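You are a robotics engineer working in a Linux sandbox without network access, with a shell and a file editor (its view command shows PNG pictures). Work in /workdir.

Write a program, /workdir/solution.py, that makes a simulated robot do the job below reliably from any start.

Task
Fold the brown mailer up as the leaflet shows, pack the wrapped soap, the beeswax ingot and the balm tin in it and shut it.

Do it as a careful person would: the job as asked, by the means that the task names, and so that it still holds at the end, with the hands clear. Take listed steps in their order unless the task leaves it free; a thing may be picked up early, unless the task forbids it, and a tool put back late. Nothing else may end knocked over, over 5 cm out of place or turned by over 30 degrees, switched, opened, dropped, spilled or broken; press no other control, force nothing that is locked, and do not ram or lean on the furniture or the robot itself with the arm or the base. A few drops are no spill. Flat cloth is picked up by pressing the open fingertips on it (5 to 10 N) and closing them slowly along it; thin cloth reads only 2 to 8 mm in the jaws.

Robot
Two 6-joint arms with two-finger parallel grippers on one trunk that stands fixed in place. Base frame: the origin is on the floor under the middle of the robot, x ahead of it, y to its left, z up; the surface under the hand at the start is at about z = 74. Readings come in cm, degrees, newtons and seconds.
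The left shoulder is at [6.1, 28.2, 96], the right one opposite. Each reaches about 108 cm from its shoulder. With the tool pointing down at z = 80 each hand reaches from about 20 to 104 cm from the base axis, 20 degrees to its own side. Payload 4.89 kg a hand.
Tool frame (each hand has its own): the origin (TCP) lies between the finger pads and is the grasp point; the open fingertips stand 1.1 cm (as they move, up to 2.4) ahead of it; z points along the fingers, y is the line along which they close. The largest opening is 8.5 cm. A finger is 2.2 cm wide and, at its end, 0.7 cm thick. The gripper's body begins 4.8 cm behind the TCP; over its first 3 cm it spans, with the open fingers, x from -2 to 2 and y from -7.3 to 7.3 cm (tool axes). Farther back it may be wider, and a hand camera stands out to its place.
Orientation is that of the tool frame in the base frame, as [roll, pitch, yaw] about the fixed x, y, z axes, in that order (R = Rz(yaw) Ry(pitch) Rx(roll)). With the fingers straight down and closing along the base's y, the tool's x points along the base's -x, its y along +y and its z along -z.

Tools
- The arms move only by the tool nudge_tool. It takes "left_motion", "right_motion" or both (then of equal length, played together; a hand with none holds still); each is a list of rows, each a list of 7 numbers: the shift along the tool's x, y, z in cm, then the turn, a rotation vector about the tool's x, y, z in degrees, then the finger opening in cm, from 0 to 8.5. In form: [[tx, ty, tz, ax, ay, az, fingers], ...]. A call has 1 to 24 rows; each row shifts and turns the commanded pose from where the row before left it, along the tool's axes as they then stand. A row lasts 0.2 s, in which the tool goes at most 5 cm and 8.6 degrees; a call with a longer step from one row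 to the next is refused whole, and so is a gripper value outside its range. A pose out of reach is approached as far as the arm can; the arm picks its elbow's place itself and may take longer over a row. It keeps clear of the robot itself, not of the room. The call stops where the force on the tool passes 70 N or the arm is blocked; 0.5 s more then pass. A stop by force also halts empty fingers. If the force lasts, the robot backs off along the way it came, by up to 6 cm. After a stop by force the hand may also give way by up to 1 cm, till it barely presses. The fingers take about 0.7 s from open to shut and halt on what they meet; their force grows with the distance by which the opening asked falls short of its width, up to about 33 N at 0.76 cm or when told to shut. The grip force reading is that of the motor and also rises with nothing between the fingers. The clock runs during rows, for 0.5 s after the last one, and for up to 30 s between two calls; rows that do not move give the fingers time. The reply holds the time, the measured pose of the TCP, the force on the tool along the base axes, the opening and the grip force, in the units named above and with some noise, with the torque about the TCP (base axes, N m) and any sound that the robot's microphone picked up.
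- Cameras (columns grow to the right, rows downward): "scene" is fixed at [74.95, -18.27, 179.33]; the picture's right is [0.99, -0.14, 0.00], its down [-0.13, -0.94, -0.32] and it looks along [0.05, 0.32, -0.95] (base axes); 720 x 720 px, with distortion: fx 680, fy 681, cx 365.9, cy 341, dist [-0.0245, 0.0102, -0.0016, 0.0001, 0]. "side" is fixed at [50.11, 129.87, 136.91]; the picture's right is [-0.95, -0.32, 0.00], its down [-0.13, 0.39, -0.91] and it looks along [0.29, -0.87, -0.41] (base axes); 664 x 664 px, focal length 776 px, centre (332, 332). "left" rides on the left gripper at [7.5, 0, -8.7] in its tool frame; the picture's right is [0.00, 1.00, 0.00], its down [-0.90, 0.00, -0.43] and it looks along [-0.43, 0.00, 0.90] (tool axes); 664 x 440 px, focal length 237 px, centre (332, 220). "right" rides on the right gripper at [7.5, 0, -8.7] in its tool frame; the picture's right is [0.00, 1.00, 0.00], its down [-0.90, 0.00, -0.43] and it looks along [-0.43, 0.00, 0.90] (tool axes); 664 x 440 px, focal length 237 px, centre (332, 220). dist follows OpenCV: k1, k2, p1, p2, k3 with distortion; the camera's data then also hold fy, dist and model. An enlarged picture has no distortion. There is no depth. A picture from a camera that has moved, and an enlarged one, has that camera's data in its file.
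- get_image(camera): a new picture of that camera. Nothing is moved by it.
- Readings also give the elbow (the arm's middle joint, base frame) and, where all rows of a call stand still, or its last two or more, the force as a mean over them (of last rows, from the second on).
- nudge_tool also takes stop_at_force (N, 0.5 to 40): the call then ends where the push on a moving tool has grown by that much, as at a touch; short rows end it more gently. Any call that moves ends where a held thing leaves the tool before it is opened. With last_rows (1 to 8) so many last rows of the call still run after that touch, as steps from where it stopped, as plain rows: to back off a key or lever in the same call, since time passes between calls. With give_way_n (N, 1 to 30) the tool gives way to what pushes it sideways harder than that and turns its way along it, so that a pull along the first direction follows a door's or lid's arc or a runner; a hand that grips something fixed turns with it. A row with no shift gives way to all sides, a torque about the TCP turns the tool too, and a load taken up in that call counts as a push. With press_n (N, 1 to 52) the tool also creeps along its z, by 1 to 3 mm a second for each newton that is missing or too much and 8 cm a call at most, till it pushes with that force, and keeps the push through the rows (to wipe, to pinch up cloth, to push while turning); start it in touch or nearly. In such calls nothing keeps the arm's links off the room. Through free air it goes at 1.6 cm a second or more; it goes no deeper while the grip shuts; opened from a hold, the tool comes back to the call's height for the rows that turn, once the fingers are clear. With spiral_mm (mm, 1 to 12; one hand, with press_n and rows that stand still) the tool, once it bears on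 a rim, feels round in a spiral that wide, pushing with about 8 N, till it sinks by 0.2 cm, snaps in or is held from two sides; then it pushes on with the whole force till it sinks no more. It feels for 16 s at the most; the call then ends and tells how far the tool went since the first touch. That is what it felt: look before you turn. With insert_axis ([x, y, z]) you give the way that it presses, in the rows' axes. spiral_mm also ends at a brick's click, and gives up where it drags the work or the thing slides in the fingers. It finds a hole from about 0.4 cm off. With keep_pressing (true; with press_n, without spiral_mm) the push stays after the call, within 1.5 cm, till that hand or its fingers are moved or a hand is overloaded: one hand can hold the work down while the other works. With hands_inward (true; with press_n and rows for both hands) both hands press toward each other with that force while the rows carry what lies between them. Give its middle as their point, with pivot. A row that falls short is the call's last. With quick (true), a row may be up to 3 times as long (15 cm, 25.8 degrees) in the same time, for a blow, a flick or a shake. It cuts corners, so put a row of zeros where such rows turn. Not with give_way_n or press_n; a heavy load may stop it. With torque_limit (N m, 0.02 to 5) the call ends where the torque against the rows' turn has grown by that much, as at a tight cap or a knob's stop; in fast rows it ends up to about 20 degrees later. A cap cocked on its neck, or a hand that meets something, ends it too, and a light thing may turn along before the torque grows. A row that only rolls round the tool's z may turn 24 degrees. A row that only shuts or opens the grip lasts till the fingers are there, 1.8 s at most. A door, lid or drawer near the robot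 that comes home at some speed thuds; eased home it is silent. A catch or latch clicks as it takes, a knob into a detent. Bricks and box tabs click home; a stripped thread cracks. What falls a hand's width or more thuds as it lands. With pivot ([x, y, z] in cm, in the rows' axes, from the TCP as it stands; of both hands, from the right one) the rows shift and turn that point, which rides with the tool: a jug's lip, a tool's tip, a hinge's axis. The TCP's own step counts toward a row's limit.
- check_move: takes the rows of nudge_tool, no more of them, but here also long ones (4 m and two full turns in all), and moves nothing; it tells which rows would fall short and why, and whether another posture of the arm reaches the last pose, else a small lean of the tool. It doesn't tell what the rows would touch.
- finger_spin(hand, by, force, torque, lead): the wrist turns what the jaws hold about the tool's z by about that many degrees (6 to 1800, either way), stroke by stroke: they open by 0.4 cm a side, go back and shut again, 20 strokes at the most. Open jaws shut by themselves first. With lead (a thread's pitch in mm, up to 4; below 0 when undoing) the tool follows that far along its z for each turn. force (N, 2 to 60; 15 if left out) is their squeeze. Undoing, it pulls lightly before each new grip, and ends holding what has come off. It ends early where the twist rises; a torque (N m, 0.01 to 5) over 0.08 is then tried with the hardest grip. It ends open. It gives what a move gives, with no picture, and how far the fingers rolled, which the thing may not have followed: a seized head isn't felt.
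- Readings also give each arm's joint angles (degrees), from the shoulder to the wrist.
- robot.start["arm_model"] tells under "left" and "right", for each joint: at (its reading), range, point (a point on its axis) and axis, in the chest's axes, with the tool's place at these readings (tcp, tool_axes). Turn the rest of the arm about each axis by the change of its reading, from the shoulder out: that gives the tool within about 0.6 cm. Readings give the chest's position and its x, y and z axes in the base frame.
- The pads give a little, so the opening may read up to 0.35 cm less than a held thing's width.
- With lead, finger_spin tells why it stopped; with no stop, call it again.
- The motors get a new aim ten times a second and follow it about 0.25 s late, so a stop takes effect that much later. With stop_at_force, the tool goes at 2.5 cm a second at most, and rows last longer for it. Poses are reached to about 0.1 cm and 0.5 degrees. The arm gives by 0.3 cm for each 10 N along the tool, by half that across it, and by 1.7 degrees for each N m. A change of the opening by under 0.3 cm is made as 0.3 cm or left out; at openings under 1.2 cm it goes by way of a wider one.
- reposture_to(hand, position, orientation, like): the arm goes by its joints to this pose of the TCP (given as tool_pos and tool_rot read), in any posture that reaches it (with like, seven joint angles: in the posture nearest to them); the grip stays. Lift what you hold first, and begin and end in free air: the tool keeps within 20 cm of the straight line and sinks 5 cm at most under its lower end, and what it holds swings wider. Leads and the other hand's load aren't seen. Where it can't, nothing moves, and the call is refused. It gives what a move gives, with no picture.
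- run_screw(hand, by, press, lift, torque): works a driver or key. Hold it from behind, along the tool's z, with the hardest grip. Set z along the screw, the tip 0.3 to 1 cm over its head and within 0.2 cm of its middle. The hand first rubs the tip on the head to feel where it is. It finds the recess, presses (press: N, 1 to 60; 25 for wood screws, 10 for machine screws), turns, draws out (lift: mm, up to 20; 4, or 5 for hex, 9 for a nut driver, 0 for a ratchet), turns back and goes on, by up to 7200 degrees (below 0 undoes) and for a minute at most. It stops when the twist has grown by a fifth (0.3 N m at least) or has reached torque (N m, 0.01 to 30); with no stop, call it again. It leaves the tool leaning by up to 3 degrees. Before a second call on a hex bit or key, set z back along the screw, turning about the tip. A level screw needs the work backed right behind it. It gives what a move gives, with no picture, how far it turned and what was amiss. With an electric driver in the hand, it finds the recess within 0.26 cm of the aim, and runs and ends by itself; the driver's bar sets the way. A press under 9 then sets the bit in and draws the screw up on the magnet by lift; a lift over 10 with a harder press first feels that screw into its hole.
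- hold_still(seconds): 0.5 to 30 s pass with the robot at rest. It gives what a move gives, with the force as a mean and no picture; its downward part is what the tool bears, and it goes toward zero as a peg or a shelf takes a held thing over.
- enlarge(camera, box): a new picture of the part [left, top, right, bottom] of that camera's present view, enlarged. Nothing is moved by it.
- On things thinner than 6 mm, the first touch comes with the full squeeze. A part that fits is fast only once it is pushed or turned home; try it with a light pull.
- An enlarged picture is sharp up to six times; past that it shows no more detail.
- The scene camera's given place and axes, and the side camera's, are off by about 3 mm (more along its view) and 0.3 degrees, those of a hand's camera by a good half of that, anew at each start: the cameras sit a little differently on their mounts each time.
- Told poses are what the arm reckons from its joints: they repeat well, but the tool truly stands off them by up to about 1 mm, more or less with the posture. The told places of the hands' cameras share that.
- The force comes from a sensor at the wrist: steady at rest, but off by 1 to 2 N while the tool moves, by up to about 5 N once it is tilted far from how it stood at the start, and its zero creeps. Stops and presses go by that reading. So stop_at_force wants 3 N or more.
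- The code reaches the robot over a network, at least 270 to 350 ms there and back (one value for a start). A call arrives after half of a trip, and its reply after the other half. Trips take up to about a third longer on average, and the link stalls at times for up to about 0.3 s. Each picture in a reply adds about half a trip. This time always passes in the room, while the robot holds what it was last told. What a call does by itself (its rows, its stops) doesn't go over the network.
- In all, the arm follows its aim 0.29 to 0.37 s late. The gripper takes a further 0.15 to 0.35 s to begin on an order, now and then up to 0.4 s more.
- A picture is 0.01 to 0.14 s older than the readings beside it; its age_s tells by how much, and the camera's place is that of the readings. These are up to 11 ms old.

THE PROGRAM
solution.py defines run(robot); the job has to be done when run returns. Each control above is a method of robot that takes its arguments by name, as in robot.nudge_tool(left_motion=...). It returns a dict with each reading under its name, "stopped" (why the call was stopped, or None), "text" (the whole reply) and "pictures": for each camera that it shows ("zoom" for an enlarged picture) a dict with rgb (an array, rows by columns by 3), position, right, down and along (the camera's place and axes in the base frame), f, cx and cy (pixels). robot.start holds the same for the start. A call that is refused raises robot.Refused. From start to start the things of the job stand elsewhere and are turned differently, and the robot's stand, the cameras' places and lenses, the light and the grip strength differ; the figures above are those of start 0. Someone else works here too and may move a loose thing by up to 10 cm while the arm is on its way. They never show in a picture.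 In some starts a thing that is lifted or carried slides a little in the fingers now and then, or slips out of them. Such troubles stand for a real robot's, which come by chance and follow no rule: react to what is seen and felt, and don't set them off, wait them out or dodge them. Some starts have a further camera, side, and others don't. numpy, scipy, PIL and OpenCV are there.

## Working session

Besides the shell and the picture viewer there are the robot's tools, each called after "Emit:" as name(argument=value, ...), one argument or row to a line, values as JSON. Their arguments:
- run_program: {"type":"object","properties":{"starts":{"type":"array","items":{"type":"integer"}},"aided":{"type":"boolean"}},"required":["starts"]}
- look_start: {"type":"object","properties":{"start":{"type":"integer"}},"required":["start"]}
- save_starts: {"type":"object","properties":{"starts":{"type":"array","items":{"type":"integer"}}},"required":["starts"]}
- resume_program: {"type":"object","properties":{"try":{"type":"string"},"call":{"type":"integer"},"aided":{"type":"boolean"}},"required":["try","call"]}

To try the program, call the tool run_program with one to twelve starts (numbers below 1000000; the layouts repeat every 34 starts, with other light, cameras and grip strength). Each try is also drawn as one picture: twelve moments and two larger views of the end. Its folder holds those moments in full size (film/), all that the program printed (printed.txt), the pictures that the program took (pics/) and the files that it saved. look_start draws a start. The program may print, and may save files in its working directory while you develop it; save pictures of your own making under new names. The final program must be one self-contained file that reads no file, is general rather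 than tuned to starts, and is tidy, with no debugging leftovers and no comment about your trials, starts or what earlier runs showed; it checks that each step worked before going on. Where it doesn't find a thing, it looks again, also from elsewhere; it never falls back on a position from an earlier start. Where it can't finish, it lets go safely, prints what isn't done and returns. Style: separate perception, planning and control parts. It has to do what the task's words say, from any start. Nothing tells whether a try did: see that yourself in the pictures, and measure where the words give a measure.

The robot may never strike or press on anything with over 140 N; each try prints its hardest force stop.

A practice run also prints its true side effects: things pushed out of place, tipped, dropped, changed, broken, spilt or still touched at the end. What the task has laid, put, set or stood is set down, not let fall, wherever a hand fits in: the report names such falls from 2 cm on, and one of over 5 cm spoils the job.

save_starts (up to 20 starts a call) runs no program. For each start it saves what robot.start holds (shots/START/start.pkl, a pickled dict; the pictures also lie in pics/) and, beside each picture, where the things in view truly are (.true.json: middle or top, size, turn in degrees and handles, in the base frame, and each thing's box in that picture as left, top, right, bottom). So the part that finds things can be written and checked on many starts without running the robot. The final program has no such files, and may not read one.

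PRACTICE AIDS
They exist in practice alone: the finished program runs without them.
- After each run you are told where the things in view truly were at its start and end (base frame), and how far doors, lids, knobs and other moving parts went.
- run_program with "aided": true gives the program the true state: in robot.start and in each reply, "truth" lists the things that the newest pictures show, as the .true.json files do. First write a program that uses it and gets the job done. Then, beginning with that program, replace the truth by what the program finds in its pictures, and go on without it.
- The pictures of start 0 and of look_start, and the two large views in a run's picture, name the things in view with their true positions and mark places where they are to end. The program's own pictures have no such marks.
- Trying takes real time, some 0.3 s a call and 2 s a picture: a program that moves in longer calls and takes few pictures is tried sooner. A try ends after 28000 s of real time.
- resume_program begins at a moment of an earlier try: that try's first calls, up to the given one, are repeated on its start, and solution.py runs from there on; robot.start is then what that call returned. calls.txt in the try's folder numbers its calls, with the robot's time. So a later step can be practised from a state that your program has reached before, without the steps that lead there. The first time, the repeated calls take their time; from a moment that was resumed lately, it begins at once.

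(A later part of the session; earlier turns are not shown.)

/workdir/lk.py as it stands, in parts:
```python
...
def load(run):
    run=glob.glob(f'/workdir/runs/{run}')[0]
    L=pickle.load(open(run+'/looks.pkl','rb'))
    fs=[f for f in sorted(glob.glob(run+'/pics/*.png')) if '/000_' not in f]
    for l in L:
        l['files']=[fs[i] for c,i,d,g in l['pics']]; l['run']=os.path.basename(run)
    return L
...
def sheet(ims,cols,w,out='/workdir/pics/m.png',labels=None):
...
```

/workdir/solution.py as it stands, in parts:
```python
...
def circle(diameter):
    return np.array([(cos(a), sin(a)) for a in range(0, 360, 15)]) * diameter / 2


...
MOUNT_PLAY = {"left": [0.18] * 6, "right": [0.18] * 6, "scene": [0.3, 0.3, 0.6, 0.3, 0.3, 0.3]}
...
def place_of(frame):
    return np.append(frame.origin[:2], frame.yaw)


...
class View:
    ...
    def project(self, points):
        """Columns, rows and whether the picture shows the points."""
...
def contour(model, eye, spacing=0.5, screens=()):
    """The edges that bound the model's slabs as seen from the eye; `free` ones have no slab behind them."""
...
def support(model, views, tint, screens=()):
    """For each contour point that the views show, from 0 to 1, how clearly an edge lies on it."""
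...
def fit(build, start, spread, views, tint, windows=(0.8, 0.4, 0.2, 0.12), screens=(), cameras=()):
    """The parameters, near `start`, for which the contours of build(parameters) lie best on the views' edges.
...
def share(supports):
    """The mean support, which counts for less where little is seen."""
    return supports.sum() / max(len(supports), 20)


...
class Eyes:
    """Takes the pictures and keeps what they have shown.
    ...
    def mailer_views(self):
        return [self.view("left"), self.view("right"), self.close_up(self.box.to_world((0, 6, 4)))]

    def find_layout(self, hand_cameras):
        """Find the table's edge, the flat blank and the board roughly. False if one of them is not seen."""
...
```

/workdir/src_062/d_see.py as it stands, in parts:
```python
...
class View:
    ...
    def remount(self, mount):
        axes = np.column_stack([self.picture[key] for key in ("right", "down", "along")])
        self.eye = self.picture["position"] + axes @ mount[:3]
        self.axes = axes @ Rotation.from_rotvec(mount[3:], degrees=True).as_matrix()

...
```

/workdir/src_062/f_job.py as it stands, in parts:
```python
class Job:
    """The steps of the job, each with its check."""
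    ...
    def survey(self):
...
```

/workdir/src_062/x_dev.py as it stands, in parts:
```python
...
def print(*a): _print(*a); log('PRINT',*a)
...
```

View /workdir/pics/m.png

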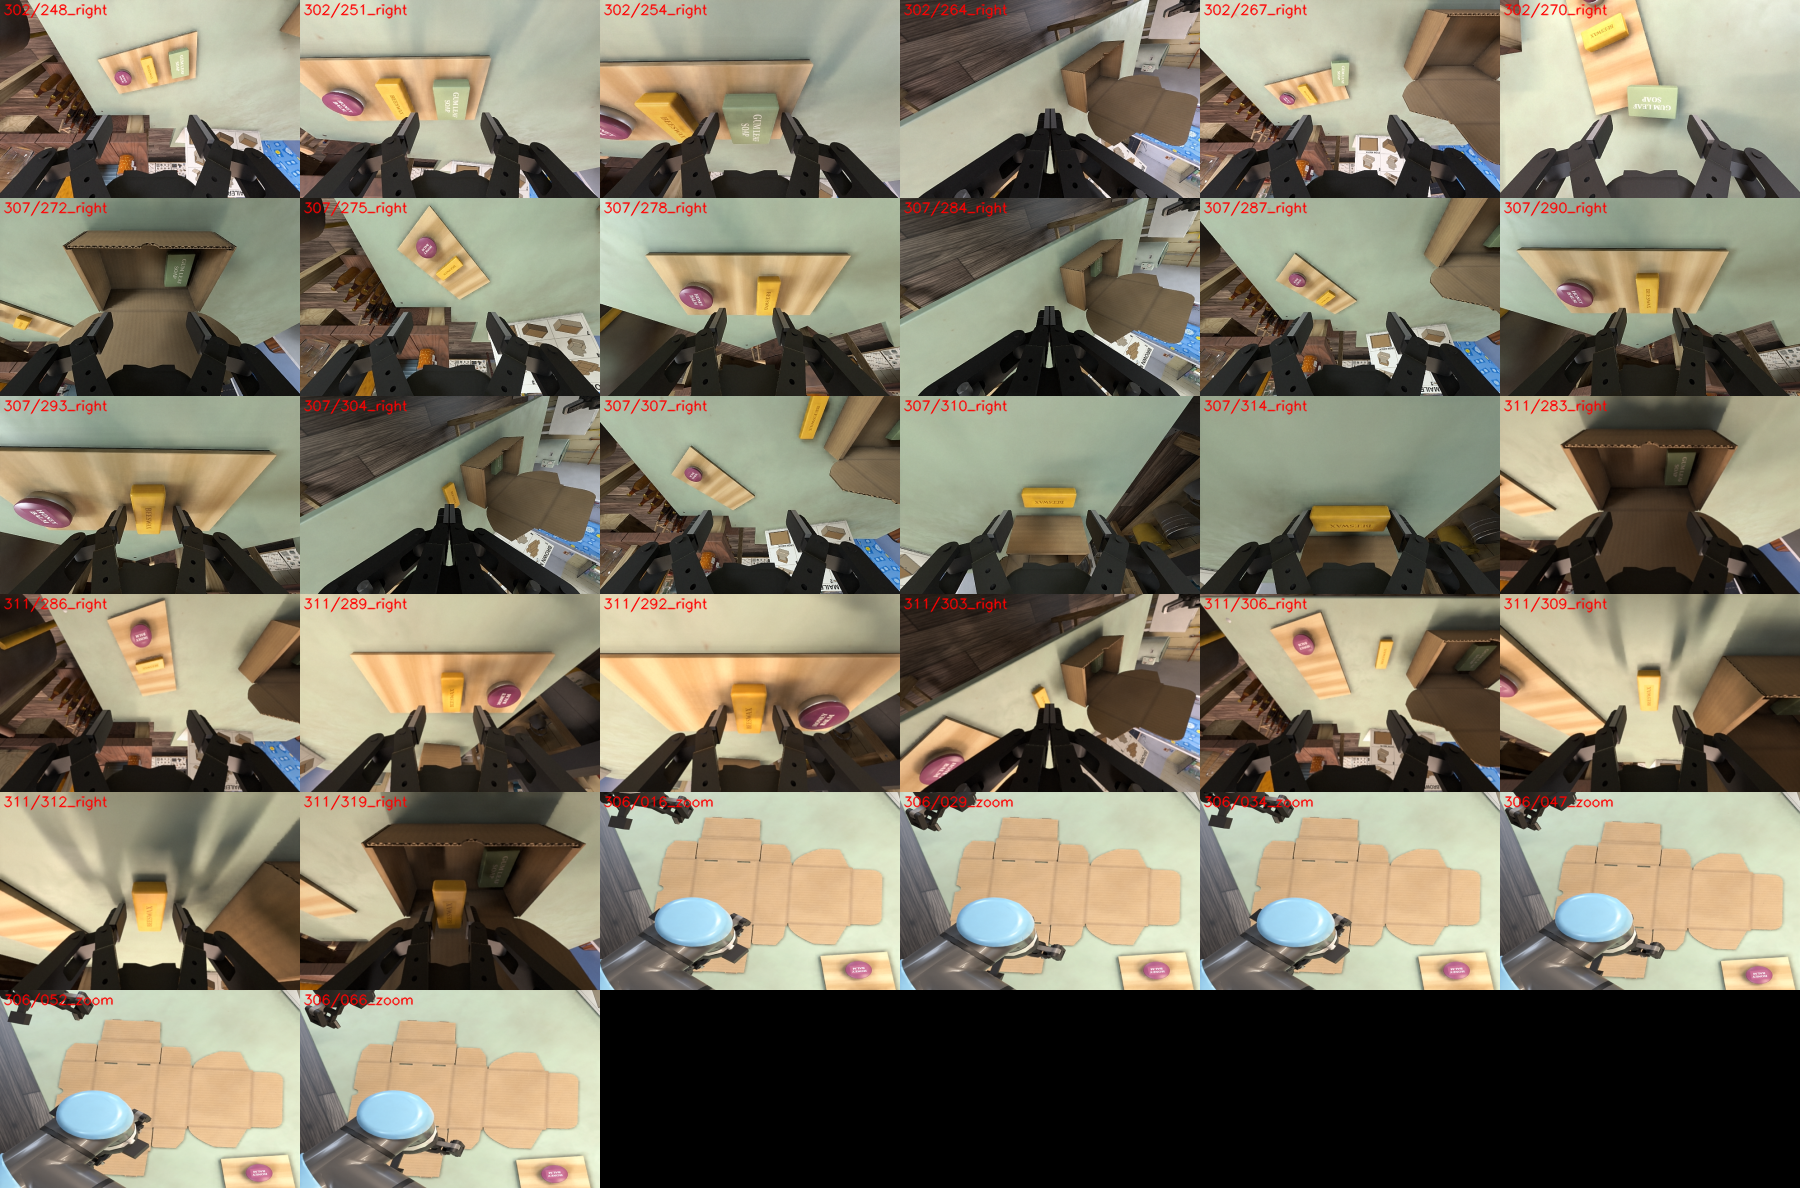

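```bash
cd /workdir; ls runs/063_start306/pics | grep png | head -45 | tr '\n' ' '; cat runs/063_start306/pics/009_left.json | head -c 900; echo; ls runs | grep -E "start(226|254|220|215)"; for r in runs/062_start226 runs/062_start254; do ls $r/pics | grep scene.png | tr '\n' ' '; echo; done; for r in runs/05[7-9]* runs/06*; do n=$(ls $r/pics 2>/dev/null| grep -c scene.png); [ $n -gt 2 ] && echo $r $n; done
```

```text
000_left.png 000_right.png 000_scene.png 000_side.png 002_scene.png 009_left.png 010_right.png 011_zoom.png 014_left.png 015_right.png 016_zoom.png 018_scene.png 019_left.png 020_right.png 027_left.png 028_right.png 029_zoom.png 032_left.png 033_right.png 034_zoom.png 036_scene.png 037_left.png 038_right.png 045_left.png 046_right.png 047_zoom.png 050_left.png 051_right.png 052_zoom.png 055_scene.png 056_left.png 057_right.png 064_left.png 065_right.png 066_zoom.png 068_left.png 069_right.png 071_zoom.png 073_left.png 074_right.png 075_zoom.png 084_left.png 085_right.png 086_zoom.png 099_left.png {"position": [62.39, 51.12, 105.9], "right": [0.8205, 0.5716, 0.0023], "down": [0.5156, -0.7417, 0.4291], "along": [0.247, -0.351, -0.9032], "f": 236.6, "cx": 332.0, "cy": 220.0, "age_s": 0.018}
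061_start215
061_start220
062_start226
062_start254
000_scene.png 002_scene.png 
000_scene.png 002_scene.png 
runs/063_start306 5
```

```bash
cd /workdir; cat > rep306.py <<'E'
import sys,glob,json,os,numpy as np,importlib.util
from PIL import Image
from functools import partial
spec=importlib.util.spec_from_file_location('sol','/workdir/solution.py'); S=importlib.util.module_from_spec(spec); sys.modules['sol']=S; spec.loader.exec_module(S)
def P(f):
    d={k:(np.array(v) if isinstance(v,list) else v) for k,v in json.load(open(f[:-4]+'.json')).items()}; d['rgb']=np.array(Image.open(f).convert('RGB')); return d
class R:
    def __init__(s,run): s.fs=[f for f in sorted(glob.glob(run+'/pics/*.png')) if '/000_' not in f]; s.i=0
    def get_image(s,camera):
        f=s.fs[s.i]; s.i+=1; assert camera in f,(camera,f)
        return {'pictures':{camera:P(f)},'left_finger_gap':8.5,'right_finger_gap':8.5}
    def enlarge(s,camera,box):
        f=s.fs[s.i]; s.i+=1; assert 'zoom' in f
        return {'pictures':{'zoom':P(f)}}
if __name__=='__main__':
    r=R('runs/063_start306'); e=S.Eyes(r)
    sup=S.support
    for k,hc in enumerate([(),('left','right'),('left','right'),('left','right')]):
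        ok=e.find_layout(hc); print(k,ok,S.place_of(e.box),S.place_of(e.board),S.place_of(e.desk))
        e.table=73.97
        views=e.mailer_views()+e.mailer_views()
        z,cameras=e.table,list(S.MOUNT_PLAY)
        blank=partial(S.mailer_model,z,{})
        params=S.fit(blank,[*S.place_of(e.box),*np.zeros(18)],np.hstack([2,2,5,*S.MOUNT_PLAY.values()]),views,S.WARM,(1,1,0.8,0.4,0.2,0.12,0.12),cameras=cameras)
        print(params.round(2),[(round(S.share(s),2),len(s)) for s in (S.support(blank(params),[v],S.WARM) for v in views)])
        if k==0:
            from lk import sheet
            import cv2
            ims=[]
            for v in views:
                im=v.picture['rgb'].copy(); c,rw,sh=v.project(S.contour(blank(params),v.eye).points)
                for a,b,s in zip(c,rw,sh):
                    if s: cv2.circle(im,(int(round(a)),int(round(b))),1,(255,0,0),-1)
                ims.append(im)
            sheet(ims,3,600)
E
python3 rep306.py
```

```text
0 True [ 71.          28.37837838 250.        ] [ 87.2         -8.91304348 168.        ] [ 56.   0. -90.]
[ 7.2490e+01  2.9230e+01  2.4838e+02  5.0000e-02 -5.0000e-02 -1.0000e-01
  3.0000e-02 -5.0000e-02  4.0000e-02  1.0000e-02 -1.8000e-01 -0.0000e+00
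  5.0000e-02  1.0000e-02  0.0000e+00  1.0000e-01 -3.0000e-01  4.0000e-01
 -9.0000e-02  2.8000e-01 -1.4000e-01] [(np.float64(0.62), 133), (np.float64(0.93), 129), (np.float64(0.86), 393), (np.float64(0.96), 184), (np.float64(0.97), 217), (np.float64(0.86), 393)]
1 True [ 71.5         28.37837838 250.        ] [ 87.7        -10.10869565 168.        ] [ 56.5   0.  -90. ]
[ 7.2470e+01  2.9250e+01  2.4837e+02  7.0000e-02 -6.0000e-02 -1.0000e-01
  4.0000e-02 -3.0000e-02  5.0000e-02  2.0000e-02 -2.0000e-01 -2.0000e-02
  7.0000e-02  2.0000e-02  2.0000e-02  1.0000e-01 -2.8000e-01  4.0000e-01
 -8.0000e-02  2.8000e-01 -1.5000e-01] [(np.float64(0.58), 134), (np.float64(0.93), 137), (np.float64(0.86), 393), (np.float64(0.96), 185), (np.float64(0.97), 216), (np.float64(0.86), 393)]
2 True [ 71.5         29.86486486 250.        ] [ 87.7        -10.10869565 168.        ] [ 56.5   0.  -90. ]
[ 7.2470e+01  2.9230e+01  2.4837e+02  4.0000e-02 -5.0000e-02 -9.0000e-02
  4.0000e-02 -4.0000e-02  4.0000e-02  1.0000e-02 -2.1000e-01 -0.0000e+00
  7.0000e-02  2.0000e-02  1.0000e-02  9.0000e-02 -2.7000e-01  3.8000e-01
 -9.0000e-02  2.8000e-01 -1.4000e-01] [(np.float64(0.59), 122), (np.float64(0.94), 155), (np.float64(0.83), 393), (np.float64(0.95), 175), (np.float64(0.96), 218), (np.float64(0.84), 393)]
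3 True [ 72.5         29.86486486 250.        ] [ 88.4        -10.10869565 168.        ] [ 56.   0. -90.]
[ 7.2490e+01  2.9240e+01  2.4836e+02  5.0000e-02 -4.0000e-02 -9.0000e-02
  3.0000e-02 -4.0000e-02  3.0000e-02  1.0000e-02 -2.1000e-01  1.0000e-02
  7.0000e-02  2.0000e-02  2.0000e-02  1.0000e-01 -2.9000e-01  3.8000e-01
 -9.0000e-02  2.8000e-01 -1.4000e-01] [(np.float64(0.58), 127), (np.float64(0.94), 167), (np.float64(0.83), 393), (np.float64(0.95), 176), (np.float64(0.96), 215), (np.float64(0.84), 393)]
```

View /workdir/pics/m.png

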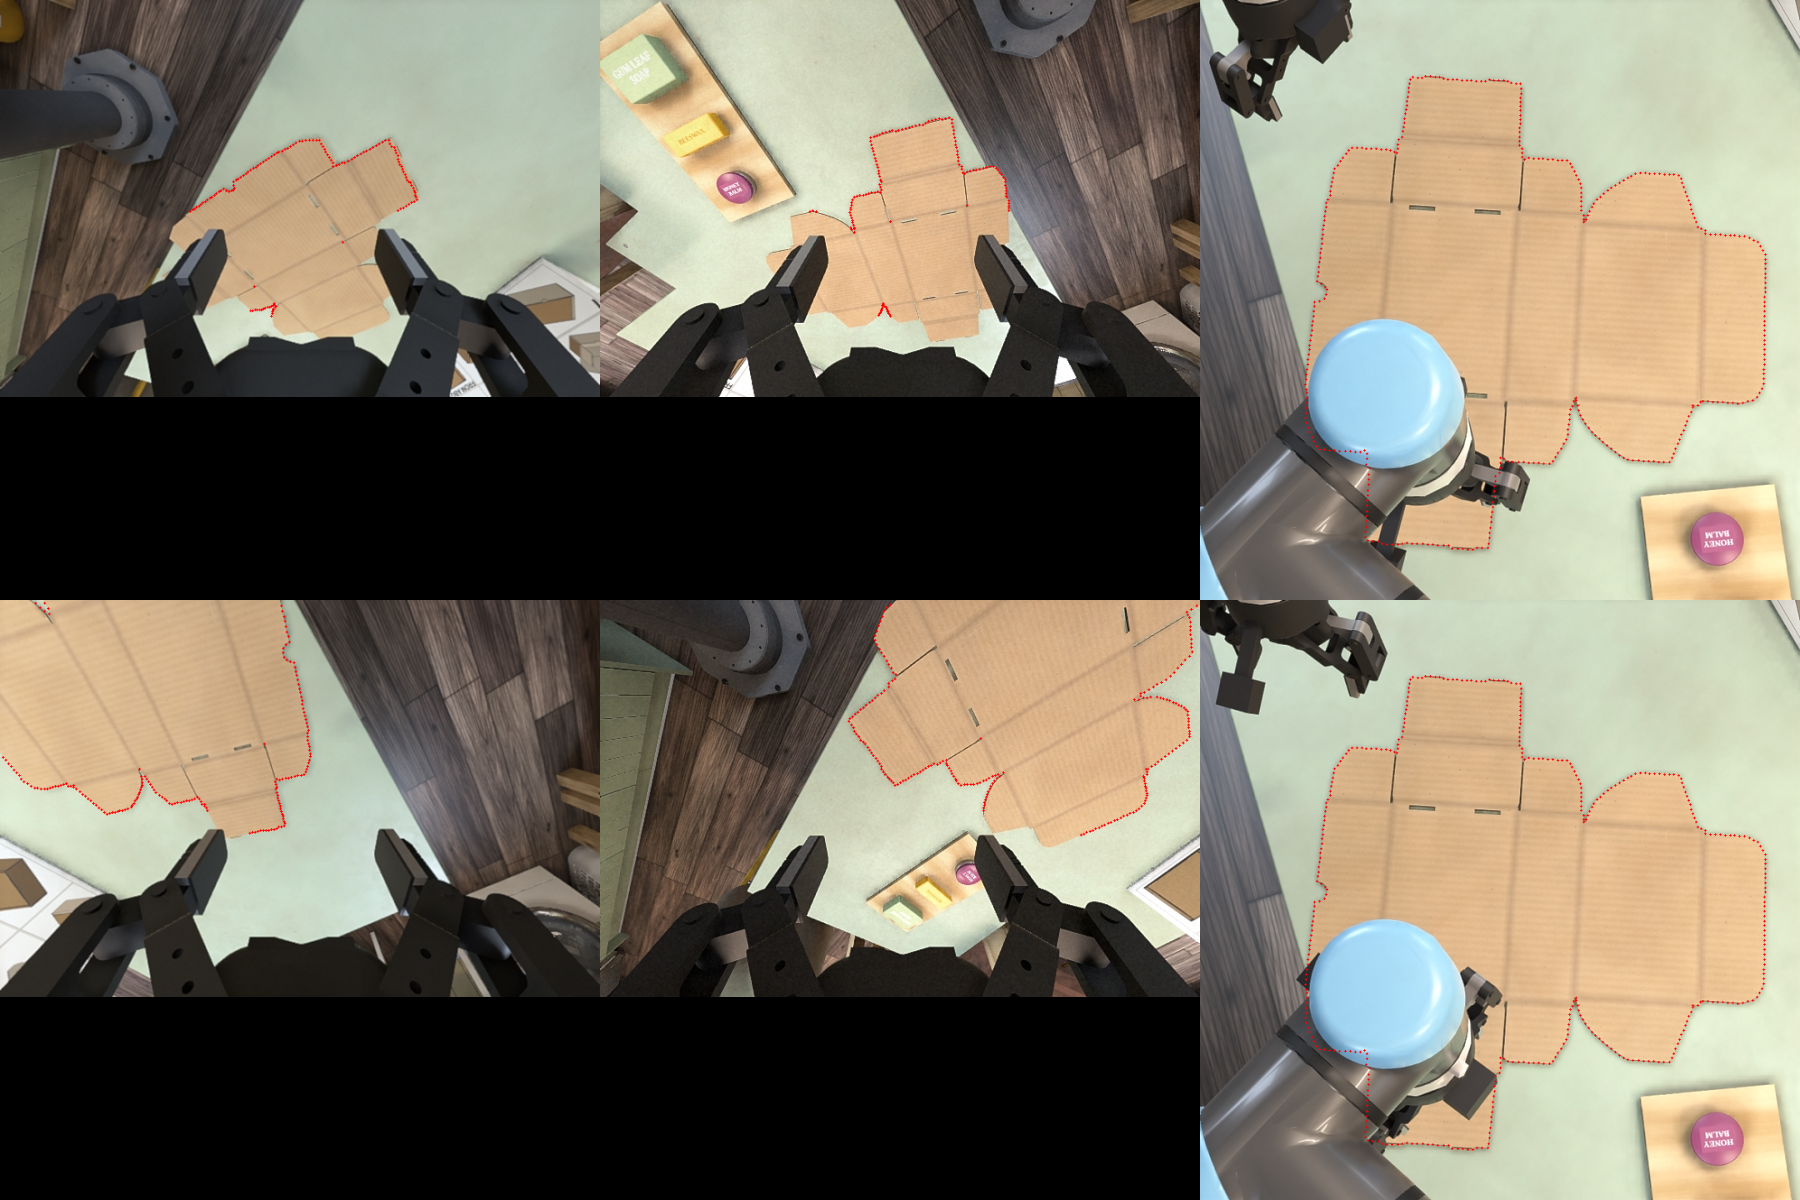

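```bash
cd /workdir; cat > calstat.py <<'E'
import sys,glob,numpy as np,cv2
from functools import partial
from rep306 import S,R
from multiprocessing import Pool
def one(run):
    cv2.setNumThreads(1)
    r=R(run); e=S.Eyes(r)
    try:
        e.find_layout(()); views=e.mailer_views()+e.mailer_views()
    except AssertionError as x: return run,None
    out=[]
    for z in (73.85,74.0):
        cameras=list(S.MOUNT_PLAY); blank=partial(S.mailer_model,z,{})
        for v in views: v.remount(np.zeros(6))
        params=S.fit(blank,[*S.place_of(e.box),*np.zeros(18)],np.hstack([2,2,5,*S.MOUNT_PLAY.values()]),views,S.WARM,(1,1,0.8,0.4,0.2,0.12,0.12),cameras=cameras)
        out.append(' '.join('%.2f'%S.share(S.support(blank(params),[v],S.WARM)) for v in views))
    return run,out,views[0].picture['age_s']
if __name__=='__main__':
    runs=sorted(sum((glob.glob('runs/'+p+'*') for p in sys.argv[1:]),[]))
    with Pool(2) as p:
        for x in p.imap(one,runs): print(*x,flush=True)
E
OMP_NUM_THREADS=1 OPENBLAS_NUM_THREADS=1 python3 calstat.py 057 061 062 063 | cut -c6-; python3 - <<'E'
import cv2,numpy as np
ims=[cv2.resize(cv2.imread(f'/workdir/runs/063_start306/pics/{n}_left.png')[y:y+130,x:x+200],None,fx=4,fy=4,interpolation=cv2.INTER_CUBIC) for n,x,y in (('009',290,135),('014',190,140),('064',290,135),('068',190,140))]
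cv2.imwrite('/workdir/pics/m.png',np.vstack([np.hstack(ims[:2]),np.hstack(ims[2:])]))
E
```

```text
057_start200 ['0.94 0.93 0.89 0.97 0.96 0.88', '0.94 0.93 0.89 0.97 0.96 0.88'] 0.046
057_start201 ['0.83 0.94 0.86 0.94 0.97 0.85', '0.83 0.94 0.86 0.95 0.97 0.85'] 0.034
057_start202 ['0.90 0.87 0.81 0.93 0.86 0.77', '0.90 0.88 0.81 0.94 0.85 0.77'] 0.027
057_start203 ['0.97 0.92 0.74 0.97 0.96 0.77', '0.97 0.92 0.74 0.98 0.96 0.77'] 0.029
057_start204 ['0.94 0.87 0.89 0.95 0.93 0.87', '0.94 0.88 0.89 0.95 0.94 0.87'] 0.089
057_start205 ['0.91 0.94 0.89 0.97 0.96 0.82', '0.91 0.94 0.89 0.97 0.96 0.82'] 0.026
057_start206 ['0.80 0.94 0.87 0.92 0.97 0.88', '0.81 0.94 0.87 0.92 0.97 0.88'] 0.046
057_start207 ['0.80 0.90 0.90 0.95 0.96 0.90', '0.81 0.90 0.90 0.95 0.96 0.90'] 0.055
057_start208 ['0.86 0.91 0.89 0.91 0.95 0.83', '0.86 0.91 0.89 0.92 0.95 0.83'] 0.112
057_start209 ['0.95 0.62 0.89 0.97 0.96 0.86', '0.95 0.62 0.89 0.97 0.96 0.86'] 0.04
057_start210 ['0.79 0.95 0.92 0.96 0.97 0.92', '0.79 0.95 0.92 0.96 0.97 0.92'] 0.037
057_start211 ['0.74 0.92 0.85 0.80 0.94 0.84', '0.76 0.92 0.85 0.88 0.94 0.84'] 0.02
061_start212 ['0.94 0.94 0.85 0.94 0.96 0.84', '0.93 0.94 0.85 0.94 0.97 0.84'] 0.035
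061_start213 ['0.90 0.89 0.77 0.94 0.95 0.77', '0.90 0.90 0.77 0.94 0.95 0.77'] 0.046
061_start214 ['0.93 0.92 0.88 0.97 0.96 0.87', '0.93 0.93 0.88 0.97 0.96 0.87'] 0.025
061_start215 ['0.87 0.72 0.90 0.94 0.95 0.91', '0.88 0.73 0.90 0.94 0.95 0.91'] 0.039
061_start216 ['0.81 0.91 0.95 0.96 0.96 0.95', '0.81 0.91 0.95 0.96 0.96 0.95'] 0.093
061_start217 ['0.95 0.93 0.82 0.97 0.96 0.81', '0.95 0.93 0.82 0.97 0.96 0.81'] 0.054
061_start218 ['0.92 0.95 0.88 0.96 0.96 0.88', '0.92 0.95 0.88 0.97 0.96 0.88'] 0.084
061_start219 ['0.90 0.94 0.82 0.96 0.95 0.83', '0.91 0.94 0.82 0.97 0.95 0.83'] 0.019
061_start220 ['0.88 0.93 0.88 0.94 0.96 0.85', '0.88 0.93 0.88 0.95 0.96 0.85'] 0.094
061_start221 ['0.95 0.93 0.86 0.96 0.96 0.84', '0.95 0.93 0.86 0.97 0.96 0.84'] 0.027
061_start222 ['0.92 0.94 0.70 0.94 0.97 0.70', '0.92 0.94 0.70 0.94 0.97 0.70'] 0.03
061_start223 ['0.62 0.77 0.87 0.89 0.96 0.88', '0.78 0.77 0.88 0.95 0.96 0.88'] 0.027
062_start224 ['0.93 0.89 0.86 0.97 0.94 0.84', '0.93 0.89 0.86 0.97 0.94 0.84'] 0.027
062_start225 ['0.92 0.92 0.93 0.97 0.95 0.92', '0.92 0.92 0.93 0.97 0.95 0.92'] 0.117
062_start226 ['0.86 0.94 0.85 0.93 0.97 0.83', '0.87 0.93 0.85 0.94 0.97 0.83'] 0.094
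062_start227 ['0.89 0.78 0.73 0.97 0.93 0.72', '0.89 0.82 0.73 0.97 0.93 0.72'] 0.089
062_start228 ['0.86 0.90 0.94 0.96 0.95 0.94', '0.88 0.91 0.94 0.97 0.95 0.94'] 0.025
062_start229 ['0.85 0.92 0.94 0.91 0.96 0.92', '0.86 0.92 0.94 0.92 0.96 0.92'] 0.021
062_start230 ['0.92 0.80 0.85 0.96 0.94 0.87', '0.92 0.83 0.85 0.96 0.94 0.87'] 0.111
062_start231 ['0.97 0.96 0.83 0.97 0.96 0.82', '0.97 0.96 0.83 0.98 0.96 0.82'] 0.117
062_start232 ['0.95 0.97 0.96 0.98 0.97 0.94', '0.95 0.97 0.96 0.98 0.97 0.94'] 0.132
062_start233 ['0.89 0.92 0.83 0.93 0.91 0.84', '0.89 0.93 0.83 0.92 0.92 0.84'] 0.113
062_start249 ['0.88 0.73 0.88 0.88 0.90 0.91', '0.88 0.73 0.88 0.89 0.89 0.91'] 0.029
062_start254 ['0.96 0.55 0.89 0.96 0.94 0.89', '0.96 0.56 0.89 0.96 0.94 0.89'] 0.047
063_start300 ['0.95 0.73 0.89 0.98 0.94 0.88', '0.95 0.79 0.89 0.98 0.94 0.88'] 0.049
063_start301 ['0.75 0.90 0.81 0.94 0.90 0.81', '0.76 0.90 0.82 0.94 0.91 0.81'] 0.029
063_start302 ['0.91 0.96 0.95 0.97 0.96 0.94', '0.91 0.96 0.95 0.97 0.96 0.94'] 0.091
063_start303 ['0.88 0.93 0.73 0.94 0.95 0.72', '0.89 0.93 0.73 0.95 0.95 0.72'] 0.024
063_start304 ['0.89 0.95 0.84 0.97 0.96 0.83', '0.90 0.95 0.84 0.97 0.96 0.83'] 0.044
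063_start305 ['0.96 0.93 0.86 0.96 0.96 0.86', '0.96 0.93 0.86 0.96 0.96 0.86'] 0.027
063_start306 ['0.62 0.93 0.86 0.96 0.97 0.86', '0.62 0.93 0.86 0.96 0.97 0.86'] 0.018
063_start307 ['0.70 0.95 0.88 0.96 0.97 0.89', '0.69 0.95 0.88 0.96 0.97 0.89'] 0.039
063_start308 ['0.86 0.81 0.96 0.91 0.93 0.96', '0.87 0.80 0.96 0.92 0.93 0.96'] 0.121
063_start309 ['0.84 0.92 0.89 0.95 0.96 0.89', '0.84 0.93 0.89 0.95 0.96 0.89'] 0.029
063_start310 ['0.89 0.87 0.90 0.95 0.89 0.87', '0.90 0.87 0.90 0.96 0.89 0.87'] 0.039
063_start311 ['0.93 0.93 0.80 0.97 0.95 0.81', '0.94 0.93 0.80 0.97 0.95 0.81'] 0.02
```

View /workdir/pics/m.png

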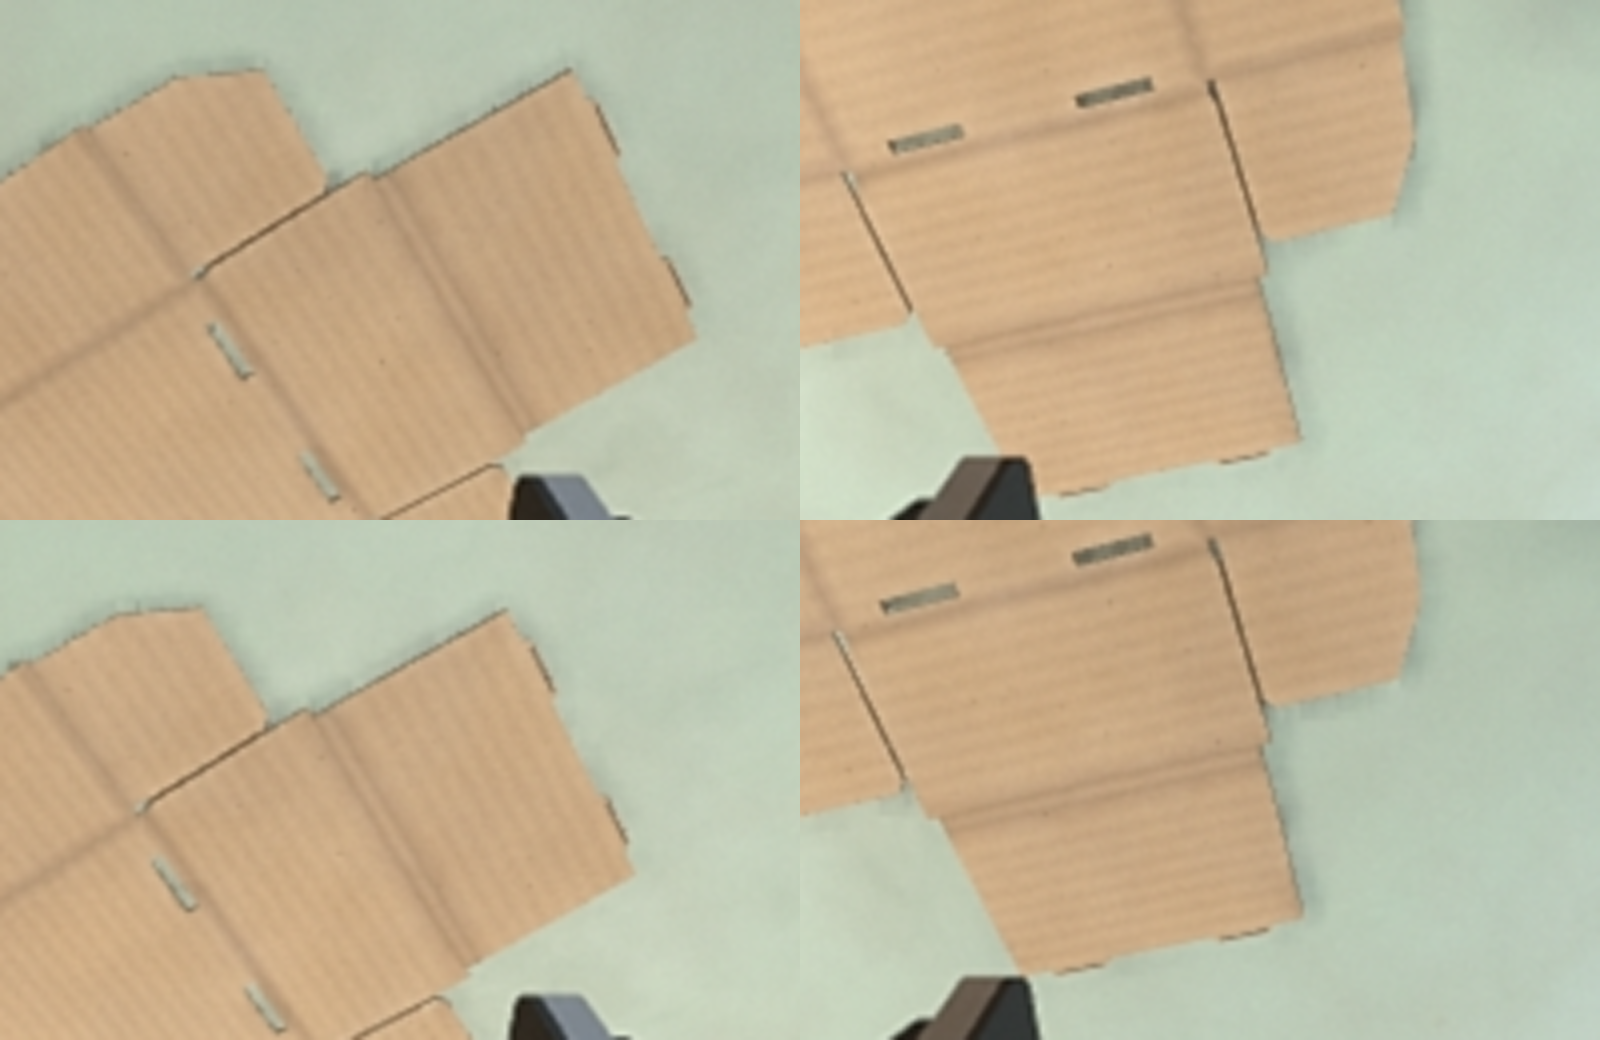

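```bash
cd /workdir; cat src/x_dev.py | head -90; cat > src/e_survey.py <<'E'


_support = support
def run(robot):
    job = Job(robot)
    orig = Eyes.calibrate
    def cal(self, views):
        global support
        seen = []
        def spy(*a, **k):
            r = _support(*a, **k); seen.append((round(float(share(r)), 2), len(r))); return r
        support = spy
        ok = orig(self, views)
        support = _support
        print("calibrate", ok, round(float(self.table), 2), seen, [v.gap for v in views])
        import pickle; pickle.dump([v.picture for v in views], open("views.pkl", "wb"))
        return ok
    Eyes.calibrate = cal
    job.survey()
E
cd src; cat a_geom.py d_see.py c_plan.py b_ctrl.py f_job.py e_survey.py > ../solution.py
```

```text
# ---- development only ----
import sys,pickle,copy,traceback
np.set_printoptions(precision=2, suppress=True, linewidth=200)
_LOG=open('log.txt','w')
def log(*a): _print(*a,file=_LOG,flush=True)
_print=print
def print(*a): _print(*a); log('PRINT',*a)
TRUE={'front wall':'front','back wall':'back','lid':'lid','tuck flap':'flap'}
for _s in SIDES:
    for _k,_n in (('front ear','front ear'),('back ear','back ear'),('outer wall','outer'),('wall top','top'),('inner wall','inner'),('lid wing','wing')): TRUE[HAND[_s]+' '+_k]=(_n,_s)
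def short(k): return k if isinstance(k,str) else 'LR'[k[1]>0]+k[0].replace('front ','f').replace('back ','b')
def where():
    f=sys._getframe(); o=[]
    while f:
        if isinstance(f.f_locals.get('self'),Job) and f.f_code.co_name not in('go','lift','attempt','fold','<genexpr>'): o.append(f.f_code.co_name)
        f=f.f_back
    return '<'.join(o[:2])
class Spy:
    def __init__(s,r):
        s._r=r; s.start=r.start; s.Refused=r.Refused; s.n=0; s.T={}; s.fresh={}; s.note(r.start); s.job=None; s.npics=0; s.looks=[]; s.pics=[]; s.states={}
    def note(s,r):
        if r.get('truth'):
            s.fresh.update({t['name']:t for t in r['truth']}); s.T.update(s.fresh)
    def angles(s): return {TRUE[k[13:]]:t['now'] for k,t in s.fresh.items() if k[13:] in TRUE and 'now' in t}
    def __getattr__(s,name):
        def call(**kw):
            r=getattr(s._r,name)(**kw); s.n+=1; s.note(r)
            o=f'[{s.n}] {where()}'
            if name in ('get_image','enlarge'):
                s.pics.append((kw['camera'],s.npics,{k:v for k,v in list(r['pictures'].values())[0].items() if k!='rgb'},r.get(kw['camera']+'_finger_gap'))); s.npics+=1
                return r
            elif name in ('nudge_tool','hold_still'):
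                st=r['stopped'] or ''
                o+=f" t={r['clock']} {'TOUCH' if 'as much as was asked' in st else 'LEFT-TOOL' if 'held thing left' in st else st}"
                f=s.job.eyes.box or Frame(0,0,0,0)
                for h in ('left','right'):
                    F=np.array(r[h+'_contact_force'])
                    if h+'_motion' in kw or np.linalg.norm(F)>6:
                        R=Rotation.from_euler('xyz',r[h+'_tool_rot'],degrees=True).as_matrix(); g=r[h+'_finger_gap']
                        o+=f" | {h[0]} {f.to_local(tip_of(Pose(np.array(r[h+'_tool_pos']),R,g)))} F{np.round(F@f.R).astype(int)} g{g} p{r[h+'_joint angles'][0]:.0f}"
                ex=[l for l in r['text'].split('\n') if not l.startswith(('left_','right_','clock','chest','stopped')) and 'joints allow' not in l]
                if ex and name=='nudge_tool': o+=' '+str(ex)
            else: o+=' '+name+' '+r['text'][:100]
            log(o)
            return r
        return call
    def true_frame(s):
        m=s.fresh.get('brown mailer'); ref={'':(0,0),' front wall':(0,-6.4),' back wall':(0,6.4),' left outer wall':(-10.32,0),' right outer wall':(10.32,0)}
        if not m: return None
        A=[];Q=[]
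        for k,v in ref.items():
            t=s.fresh.get('brown mailer'+k)
            if t: A.append(v); Q.append((t.get('pivot') or t['centre'])[:2])
        yaw=m['yaw']; c=complex(*m['centre'][:2])
        if len(A)>=3:
            A=np.array(A)@[1,1j]; Q=np.array(Q)@[1,1j]; y2=np.degrees(np.angle(((Q-Q.mean())*np.conj(A-A.mean())).sum()))
            yaw=yaw+np.clip(wrap(y2-yaw),-0.5,0.5); c=Q.mean()-np.exp(1j*np.radians(yaw))*A.mean()
        return Frame(c.real,c.imag,74.0,yaw)
    def state(s):
        j=s.job; e=j.eyes; fr=lambda f:f and (*map(float,f.origin),float(f.yaw))
        return dict(table=float(e.table),mounts={k:list(map(float,v)) for k,v in e.mounts.items()},desk=fr(e.desk),board=fr(e.board),box=fr(e.box),folds=dict(e.folds),angles={k:round(float(v),1) for k,v in e.angles.items()},station=fr(j.station),vacant={k:float(v) for k,v in j.vacant.items()})
    def record(s,kind,before,**more):
        t=s.true_frame()
        s.looks.append(dict(kind=kind,n=s.n,tag=where(),pics=s.pics,before=before,after=s.state(),frame=t and (*t.origin,t.yaw),angles=s.angles(),truth=dict(s.fresh),**more))
        s.pics=[]; s.fresh={}; pickle.dump(s.looks,open('looks.pkl','wb'))
SPY=None; TRACE=[]
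def traced(fn,get):
    def g(*a,**k):
        r=fn(*a,**k); TRACE.append(get(r)); return r
    return g
search=traced(search,lambda r:f's{r[1]:.2f}'); share=traced(share,lambda r:f'={r:.2f}'); follow=traced(follow,lambda r:f'{(r.support-.4).sum():.0f}')
def watched(name):
    fn=getattr(Eyes,name); depth=[0]
    def g(e,*a):
        if sys._getframe(1).f_code.co_name=='find_goods': return fn(e,*a)
        TRACE.clear(); before=SPY.state(); r=fn(e,*a); o=f'[{SPY.n}] LOOK {where()} {name} '+' '.join(TRACE)
        if name=='find_goods':
            o=f'[{SPY.n}] LOOK {where()} {a[0].camera}'
            for G in GOODS:
                t=SPY.fresh.get(G.name); f=r.get(G)
                if f: o+=f" | {G.name.split()[1]} {e.box.to_local(f.origin)[:2].round(1)} {wrap(f.yaw-e.box.yaw,G.period):.0f}"+(f" err {np.linalg.norm(f.origin[:2]-t['centre'][:2]):.1f}" if t else ' ?')
                elif t and np.abs(np.array(t['centre'][:2])-a[1][:2]).max()<a[2]: o+=f" | no {G.name.split()[1]} {e.box.to_local(t['centre']).round(1)}"
                if t and t["tilt"]>3: o+=f" {G.name[-4:]}-tilt {t['tilt']}"
            o+=' '+' '.join(k for k in TRACE if k[0]=='=')
            SPY.record(name,before,args=a[1:])
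        elif name=='fit_good':
            t=SPY.fresh.get(a[0].name); o+=f" {a[0].name} {a[1].camera} -> {r and place_of(r)} box {r and e.box.to_local(r.origin)}"
            if t and r: o+=f" err {r.origin[:2]-t['centre'][:2]} {wrap(r.yaw+90-t['yaw'],a[0].period):.0f}"
```

Emit:
run_program(
  starts=[306,254],
  aided=true,
)

```text
start 306: the program ran to its end; ended at 135 s after 58 calls; force stops 0; side effects: none; picture: runs/064_start306/film.png
truly, at the start (base frame, cm): brown mailer middle [72.7, 29.3, 74.1], turned -112.0 degrees; wrapped soap middle [86.0, -17.7, 75.8], turned 167.0 degrees; brown mailer inside top [73.0, 29.1, 74.3], turned -112.0 degrees; beeswax ingot middle [87.8, -9.7, 75.7], turned 167.0 degrees; balm tin middle [89.7, -1.7, 75.7], turned 167.0 degrees; brown mailer front wall middle [63.6, 32.9, 74.1], turned to 0.0 degrees (shut 90.0, open 0.0); brown mailer right front ear middle [58.9, 20.9, 74.1], turned to -0.0 degrees (shut 90.0, open 0.0); brown mailer left front ear middle [68.5, 44.8, 74.1], turned to -0.0 degrees (shut 90.0, open 0.0); brown mailer right outer wall middle [67.6, 16.5, 74.1], turned to 0.0 degrees (shut 90.0, open 0.0); brown mailer right wall top middle [66.2, 13.1, 74.1], turned to 0.0 degrees (shut 90.0, open 0.0); order board middle [87.8, -9.7, 74.4], turned 167.0 degrees; brown mailer left outer wall middle [77.8, 42.1, 74.1], turned to 0.0 degrees (shut 90.0, open 0.0); brown mailer right inner wall middle [64.8, 9.6, 74.1], turned to 0.0 degrees (shut 90.0, open 0.0); brown mailer left wall top middle [79.2, 45.5, 74.1], turned to 0.0 degrees (shut 90.0, open 0.0); brown mailer back wall middle [81.8, 25.6, 74.1], turned to -0.0 degrees (shut 90.0, open 0.0); brown mailer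 right back ear middle [76.9, 13.8, 74.1], turned to 0.0 degrees (shut 90.0, open 0.0)
truly, at the end (base frame, cm): brown mailer middle [72.7, 29.3, 74.1], turned -112.0 degrees; wrapped soap middle [86.0, -17.7, 75.8], turned 167.0 degrees; brown mailer inside top [73.0, 29.1, 74.3], turned -112.0 degrees; beeswax ingot middle [87.8, -9.7, 75.7], turned 167.0 degrees; balm tin middle [89.7, -1.7, 75.7], turned 167.0 degrees; brown mailer left front ear middle [68.5, 44.8, 74.1], turned to -0.0 degrees (shut 90.0, open 0.0); brown mailer right wall top middle [66.2, 13.1, 74.1], turned to 0.0 degrees (shut 90.0, open 0.0); brown mailer right inner wall middle [64.8, 9.6, 74.1], turned to 0.0 degrees (shut 90.0, open 0.0); brown mailer right outer wall middle [67.6, 16.5, 74.1], turned to 0.0 degrees (shut 90.0, open 0.0); brown mailer right back ear middle [76.9, 13.8, 74.1], turned to 0.0 degrees (shut 90.0, open 0.0); brown mailer left outer wall middle [77.8, 42.1, 74.1], turned to 0.0 degrees (shut 90.0, open 0.0); brown mailer left wall top middle [79.2, 45.5, 74.1], turned to 0.0 degrees (shut 90.0, open 0.0); brown mailer left inner wall middle [80.5, 48.9, 74.1], turned to 0.0 degrees (shut 90.0, open 0.0); brown mailer right front ear middle [58.9, 20.9, 74.1], turned to -0.0 degrees (shut 90.0, open 0.0); brown mailer front wall middle [63.6, 32.9, 74.1], turned to 0.0 degrees (shut 90.0, open 0.0); brown mailer right lid wing middle [86.4, 11.1, 74.1], turned to 0.0 degrees (shut 90.0, open 0.0)
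truly, parts that move: brown mailer front wall turns from 90 (shut) to 0 (open) degrees: 0 at the start, 0 to 0 on the way, 0 at the end; brown mailer right front ear turns from 90 (shut) to 0 (open) degrees: -0 at the start, -0 to -0 on the way, -0 at the end; brown mailer left front ear turns from 90 (shut) to 0 (open) degrees: -0 at the start, -0 to -0 on the way, -0 at the end; brown mailer right outer wall turns from 90 (shut) to 0 (open) degrees: 0 at the start, 0 to 0 on the way, 0 at the end; brown mailer right wall top turns from 90 (shut) to 0 (open) degrees: 0 at the start, 0 to 0 on the way, 0 at the end; brown mailer left outer wall turns from 90 (shut) to 0 (open) degrees: 0 at the start, 0 to 0 on the way, 0 at the end; brown mailer right inner wall turns from 90 (shut) to 0 (open) degrees: 0 at the start, 0 to 0 on the way, 0 at the end; brown mailer left wall top turns from 90 (shut) to 0 (open) degrees: 0 at the start, 0 to 0 on the way, 0 at the end
calibrate False 73.96 [(0.47, 390), (0.81, 393), (0.86, 393), (0.95, 208), (0.97, 264), (0.86, 393)] [None, None, None, None, None, None]
calibrate False 73.97 [(0.47, 390), (0.81, 394), (0.86, 393), (0.96, 205), (0.97, 261), (0.86, 393)] [None, None, None, None, None, None]
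calibrate False 73.97 [(0.48, 389), (0.82, 394), (0.82, 393), (0.95, 195), (0.96, 270), (0.84, 393)] [None, None, None, None, None, None]
calibrate True 73.95 [(0.5, 389), (0.83, 393), (0.82, 393), (0.96, 195), (0.96, 266), (0.85, 393)] [None, None, None, None, None, None]

start 254: the program ran to its end; ended at 27 s after 13 calls; force stops 0; side effects: none; picture: runs/064_start254/film.png
truly, at the start (base frame, cm): brown mailer middle [71.0, 32.1, 74.1], turned -101.0 degrees; wrapped soap middle [94.6, -7.0, 75.8], turned -52.0 degrees; brown mailer inside top [71.4, 32.0, 74.3], turned -101.0 degrees; beeswax ingot middle [88.1, -12.0, 75.7], turned -52.0 degrees; balm tin middle [81.6, -17.0, 75.7], turned -52.0 degrees; brown mailer front wall middle [61.4, 34.0, 74.1], turned to 0.0 degrees (shut 90.0, open 0.0); brown mailer right front ear middle [59.0, 21.3, 74.1], turned to -0.0 degrees (shut 90.0, open 0.0); brown mailer left front ear middle [64.0, 46.6, 74.1], turned to -0.0 degrees (shut 90.0, open 0.0); brown mailer right outer wall middle [68.4, 18.6, 74.1], turned to 0.0 degrees (shut 90.0, open 0.0); brown mailer right wall top middle [67.6, 14.9, 74.1], turned to 0.0 degrees (shut 90.0, open 0.0); brown mailer right inner wall middle [66.9, 11.3, 74.1], turned to 0.0 degrees (shut 90.0, open 0.0); brown mailer left outer wall middle [73.6, 45.6, 74.1], turned to 0.0 degrees (shut 90.0, open 0.0); brown mailer back wall middle [80.6, 30.2, 74.1], turned to -0.0 degrees (shut 90.0, open 0.0); brown mailer left wall top middle [74.4, 49.3, 74.1], turned to 0.0 degrees (shut 90.0, open 0.0); brown mailer right back ear middle [78.0, 17.6, 74.1], turned to 0.0 degrees (shut 90.0, open 0.0); brown mailer left inner wall middle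 [75.1, 52.9, 74.1], turned to 0.0 degrees (shut 90.0, open 0.0)
truly, at the end (base frame, cm): brown mailer middle [71.0, 32.1, 74.1], turned -101.0 degrees; wrapped soap middle [94.6, -7.0, 75.8], turned -52.0 degrees; brown mailer inside top [71.4, 32.0, 74.3], turned -101.0 degrees; beeswax ingot middle [88.1, -12.0, 75.7], turned -52.0 degrees; balm tin middle [81.6, -17.0, 75.7], turned -52.0 degrees; brown mailer left front ear middle [64.0, 46.6, 74.1], turned to -0.0 degrees (shut 90.0, open 0.0); brown mailer right inner wall middle [66.9, 11.3, 74.1], turned to 0.0 degrees (shut 90.0, open 0.0); brown mailer right wall top middle [67.6, 14.9, 74.1], turned to 0.0 degrees (shut 90.0, open 0.0); brown mailer right outer wall middle [68.4, 18.6, 74.1], turned to 0.0 degrees (shut 90.0, open 0.0); brown mailer left outer wall middle [73.6, 45.6, 74.1], turned to 0.0 degrees (shut 90.0, open 0.0); brown mailer left wall top middle [74.4, 49.3, 74.1], turned to 0.0 degrees (shut 90.0, open 0.0); brown mailer left inner wall middle [75.1, 52.9, 74.1], turned to 0.0 degrees (shut 90.0, open 0.0); brown mailer right front ear middle [59.0, 21.3, 74.1], turned to -0.0 degrees (shut 90.0, open 0.0); brown mailer right back ear middle [78.0, 17.6, 74.1], turned to 0.0 degrees (shut 90.0, open 0.0); brown mailer front wall middle [61.4, 34.0, 74.1], turned to 0.0 degrees (shut 90.0, open 0.0); brown mailer left back ear middle [83.0, 42.9, 74.1], turned to 0.0 degrees (shut 90.0, open 0.0)
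truly, parts that move: brown mailer front wall turns from 90 (shut) to 0 (open) degrees: 0 at the start, 0 to 0 on the way, 0 at the end; brown mailer right front ear turns from 90 (shut) to 0 (open) degrees: -0 at the start, -0 to -0 on the way, -0 at the end; brown mailer left front ear turns from 90 (shut) to 0 (open) degrees: -0 at the start, -0 to -0 on the way, -0 at the end; brown mailer right outer wall turns from 90 (shut) to 0 (open) degrees: 0 at the start, 0 to 0 on the way, 0 at the end; brown mailer right wall top turns from 90 (shut) to 0 (open) degrees: 0 at the start, 0 to 0 on the way, 0 at the end; brown mailer right inner wall turns from 90 (shut) to 0 (open) degrees: 0 at the start, 0 to 0 on the way, 0 at the end; brown mailer left outer wall turns from 90 (shut) to 0 (open) degrees: 0 at the start, 0 to 0 on the way, 0 at the end; brown mailer back wall turns from 90 (shut) to 0 (open) degrees: -0 at the start, -0 to -0 on the way, -0 at the end
calibrate True 73.95 [(0.73, 389), (0.62, 395), (0.89, 392), (0.96, 219), (0.94, 242), (0.89, 392)] [None, None, None, None, None, None]
```

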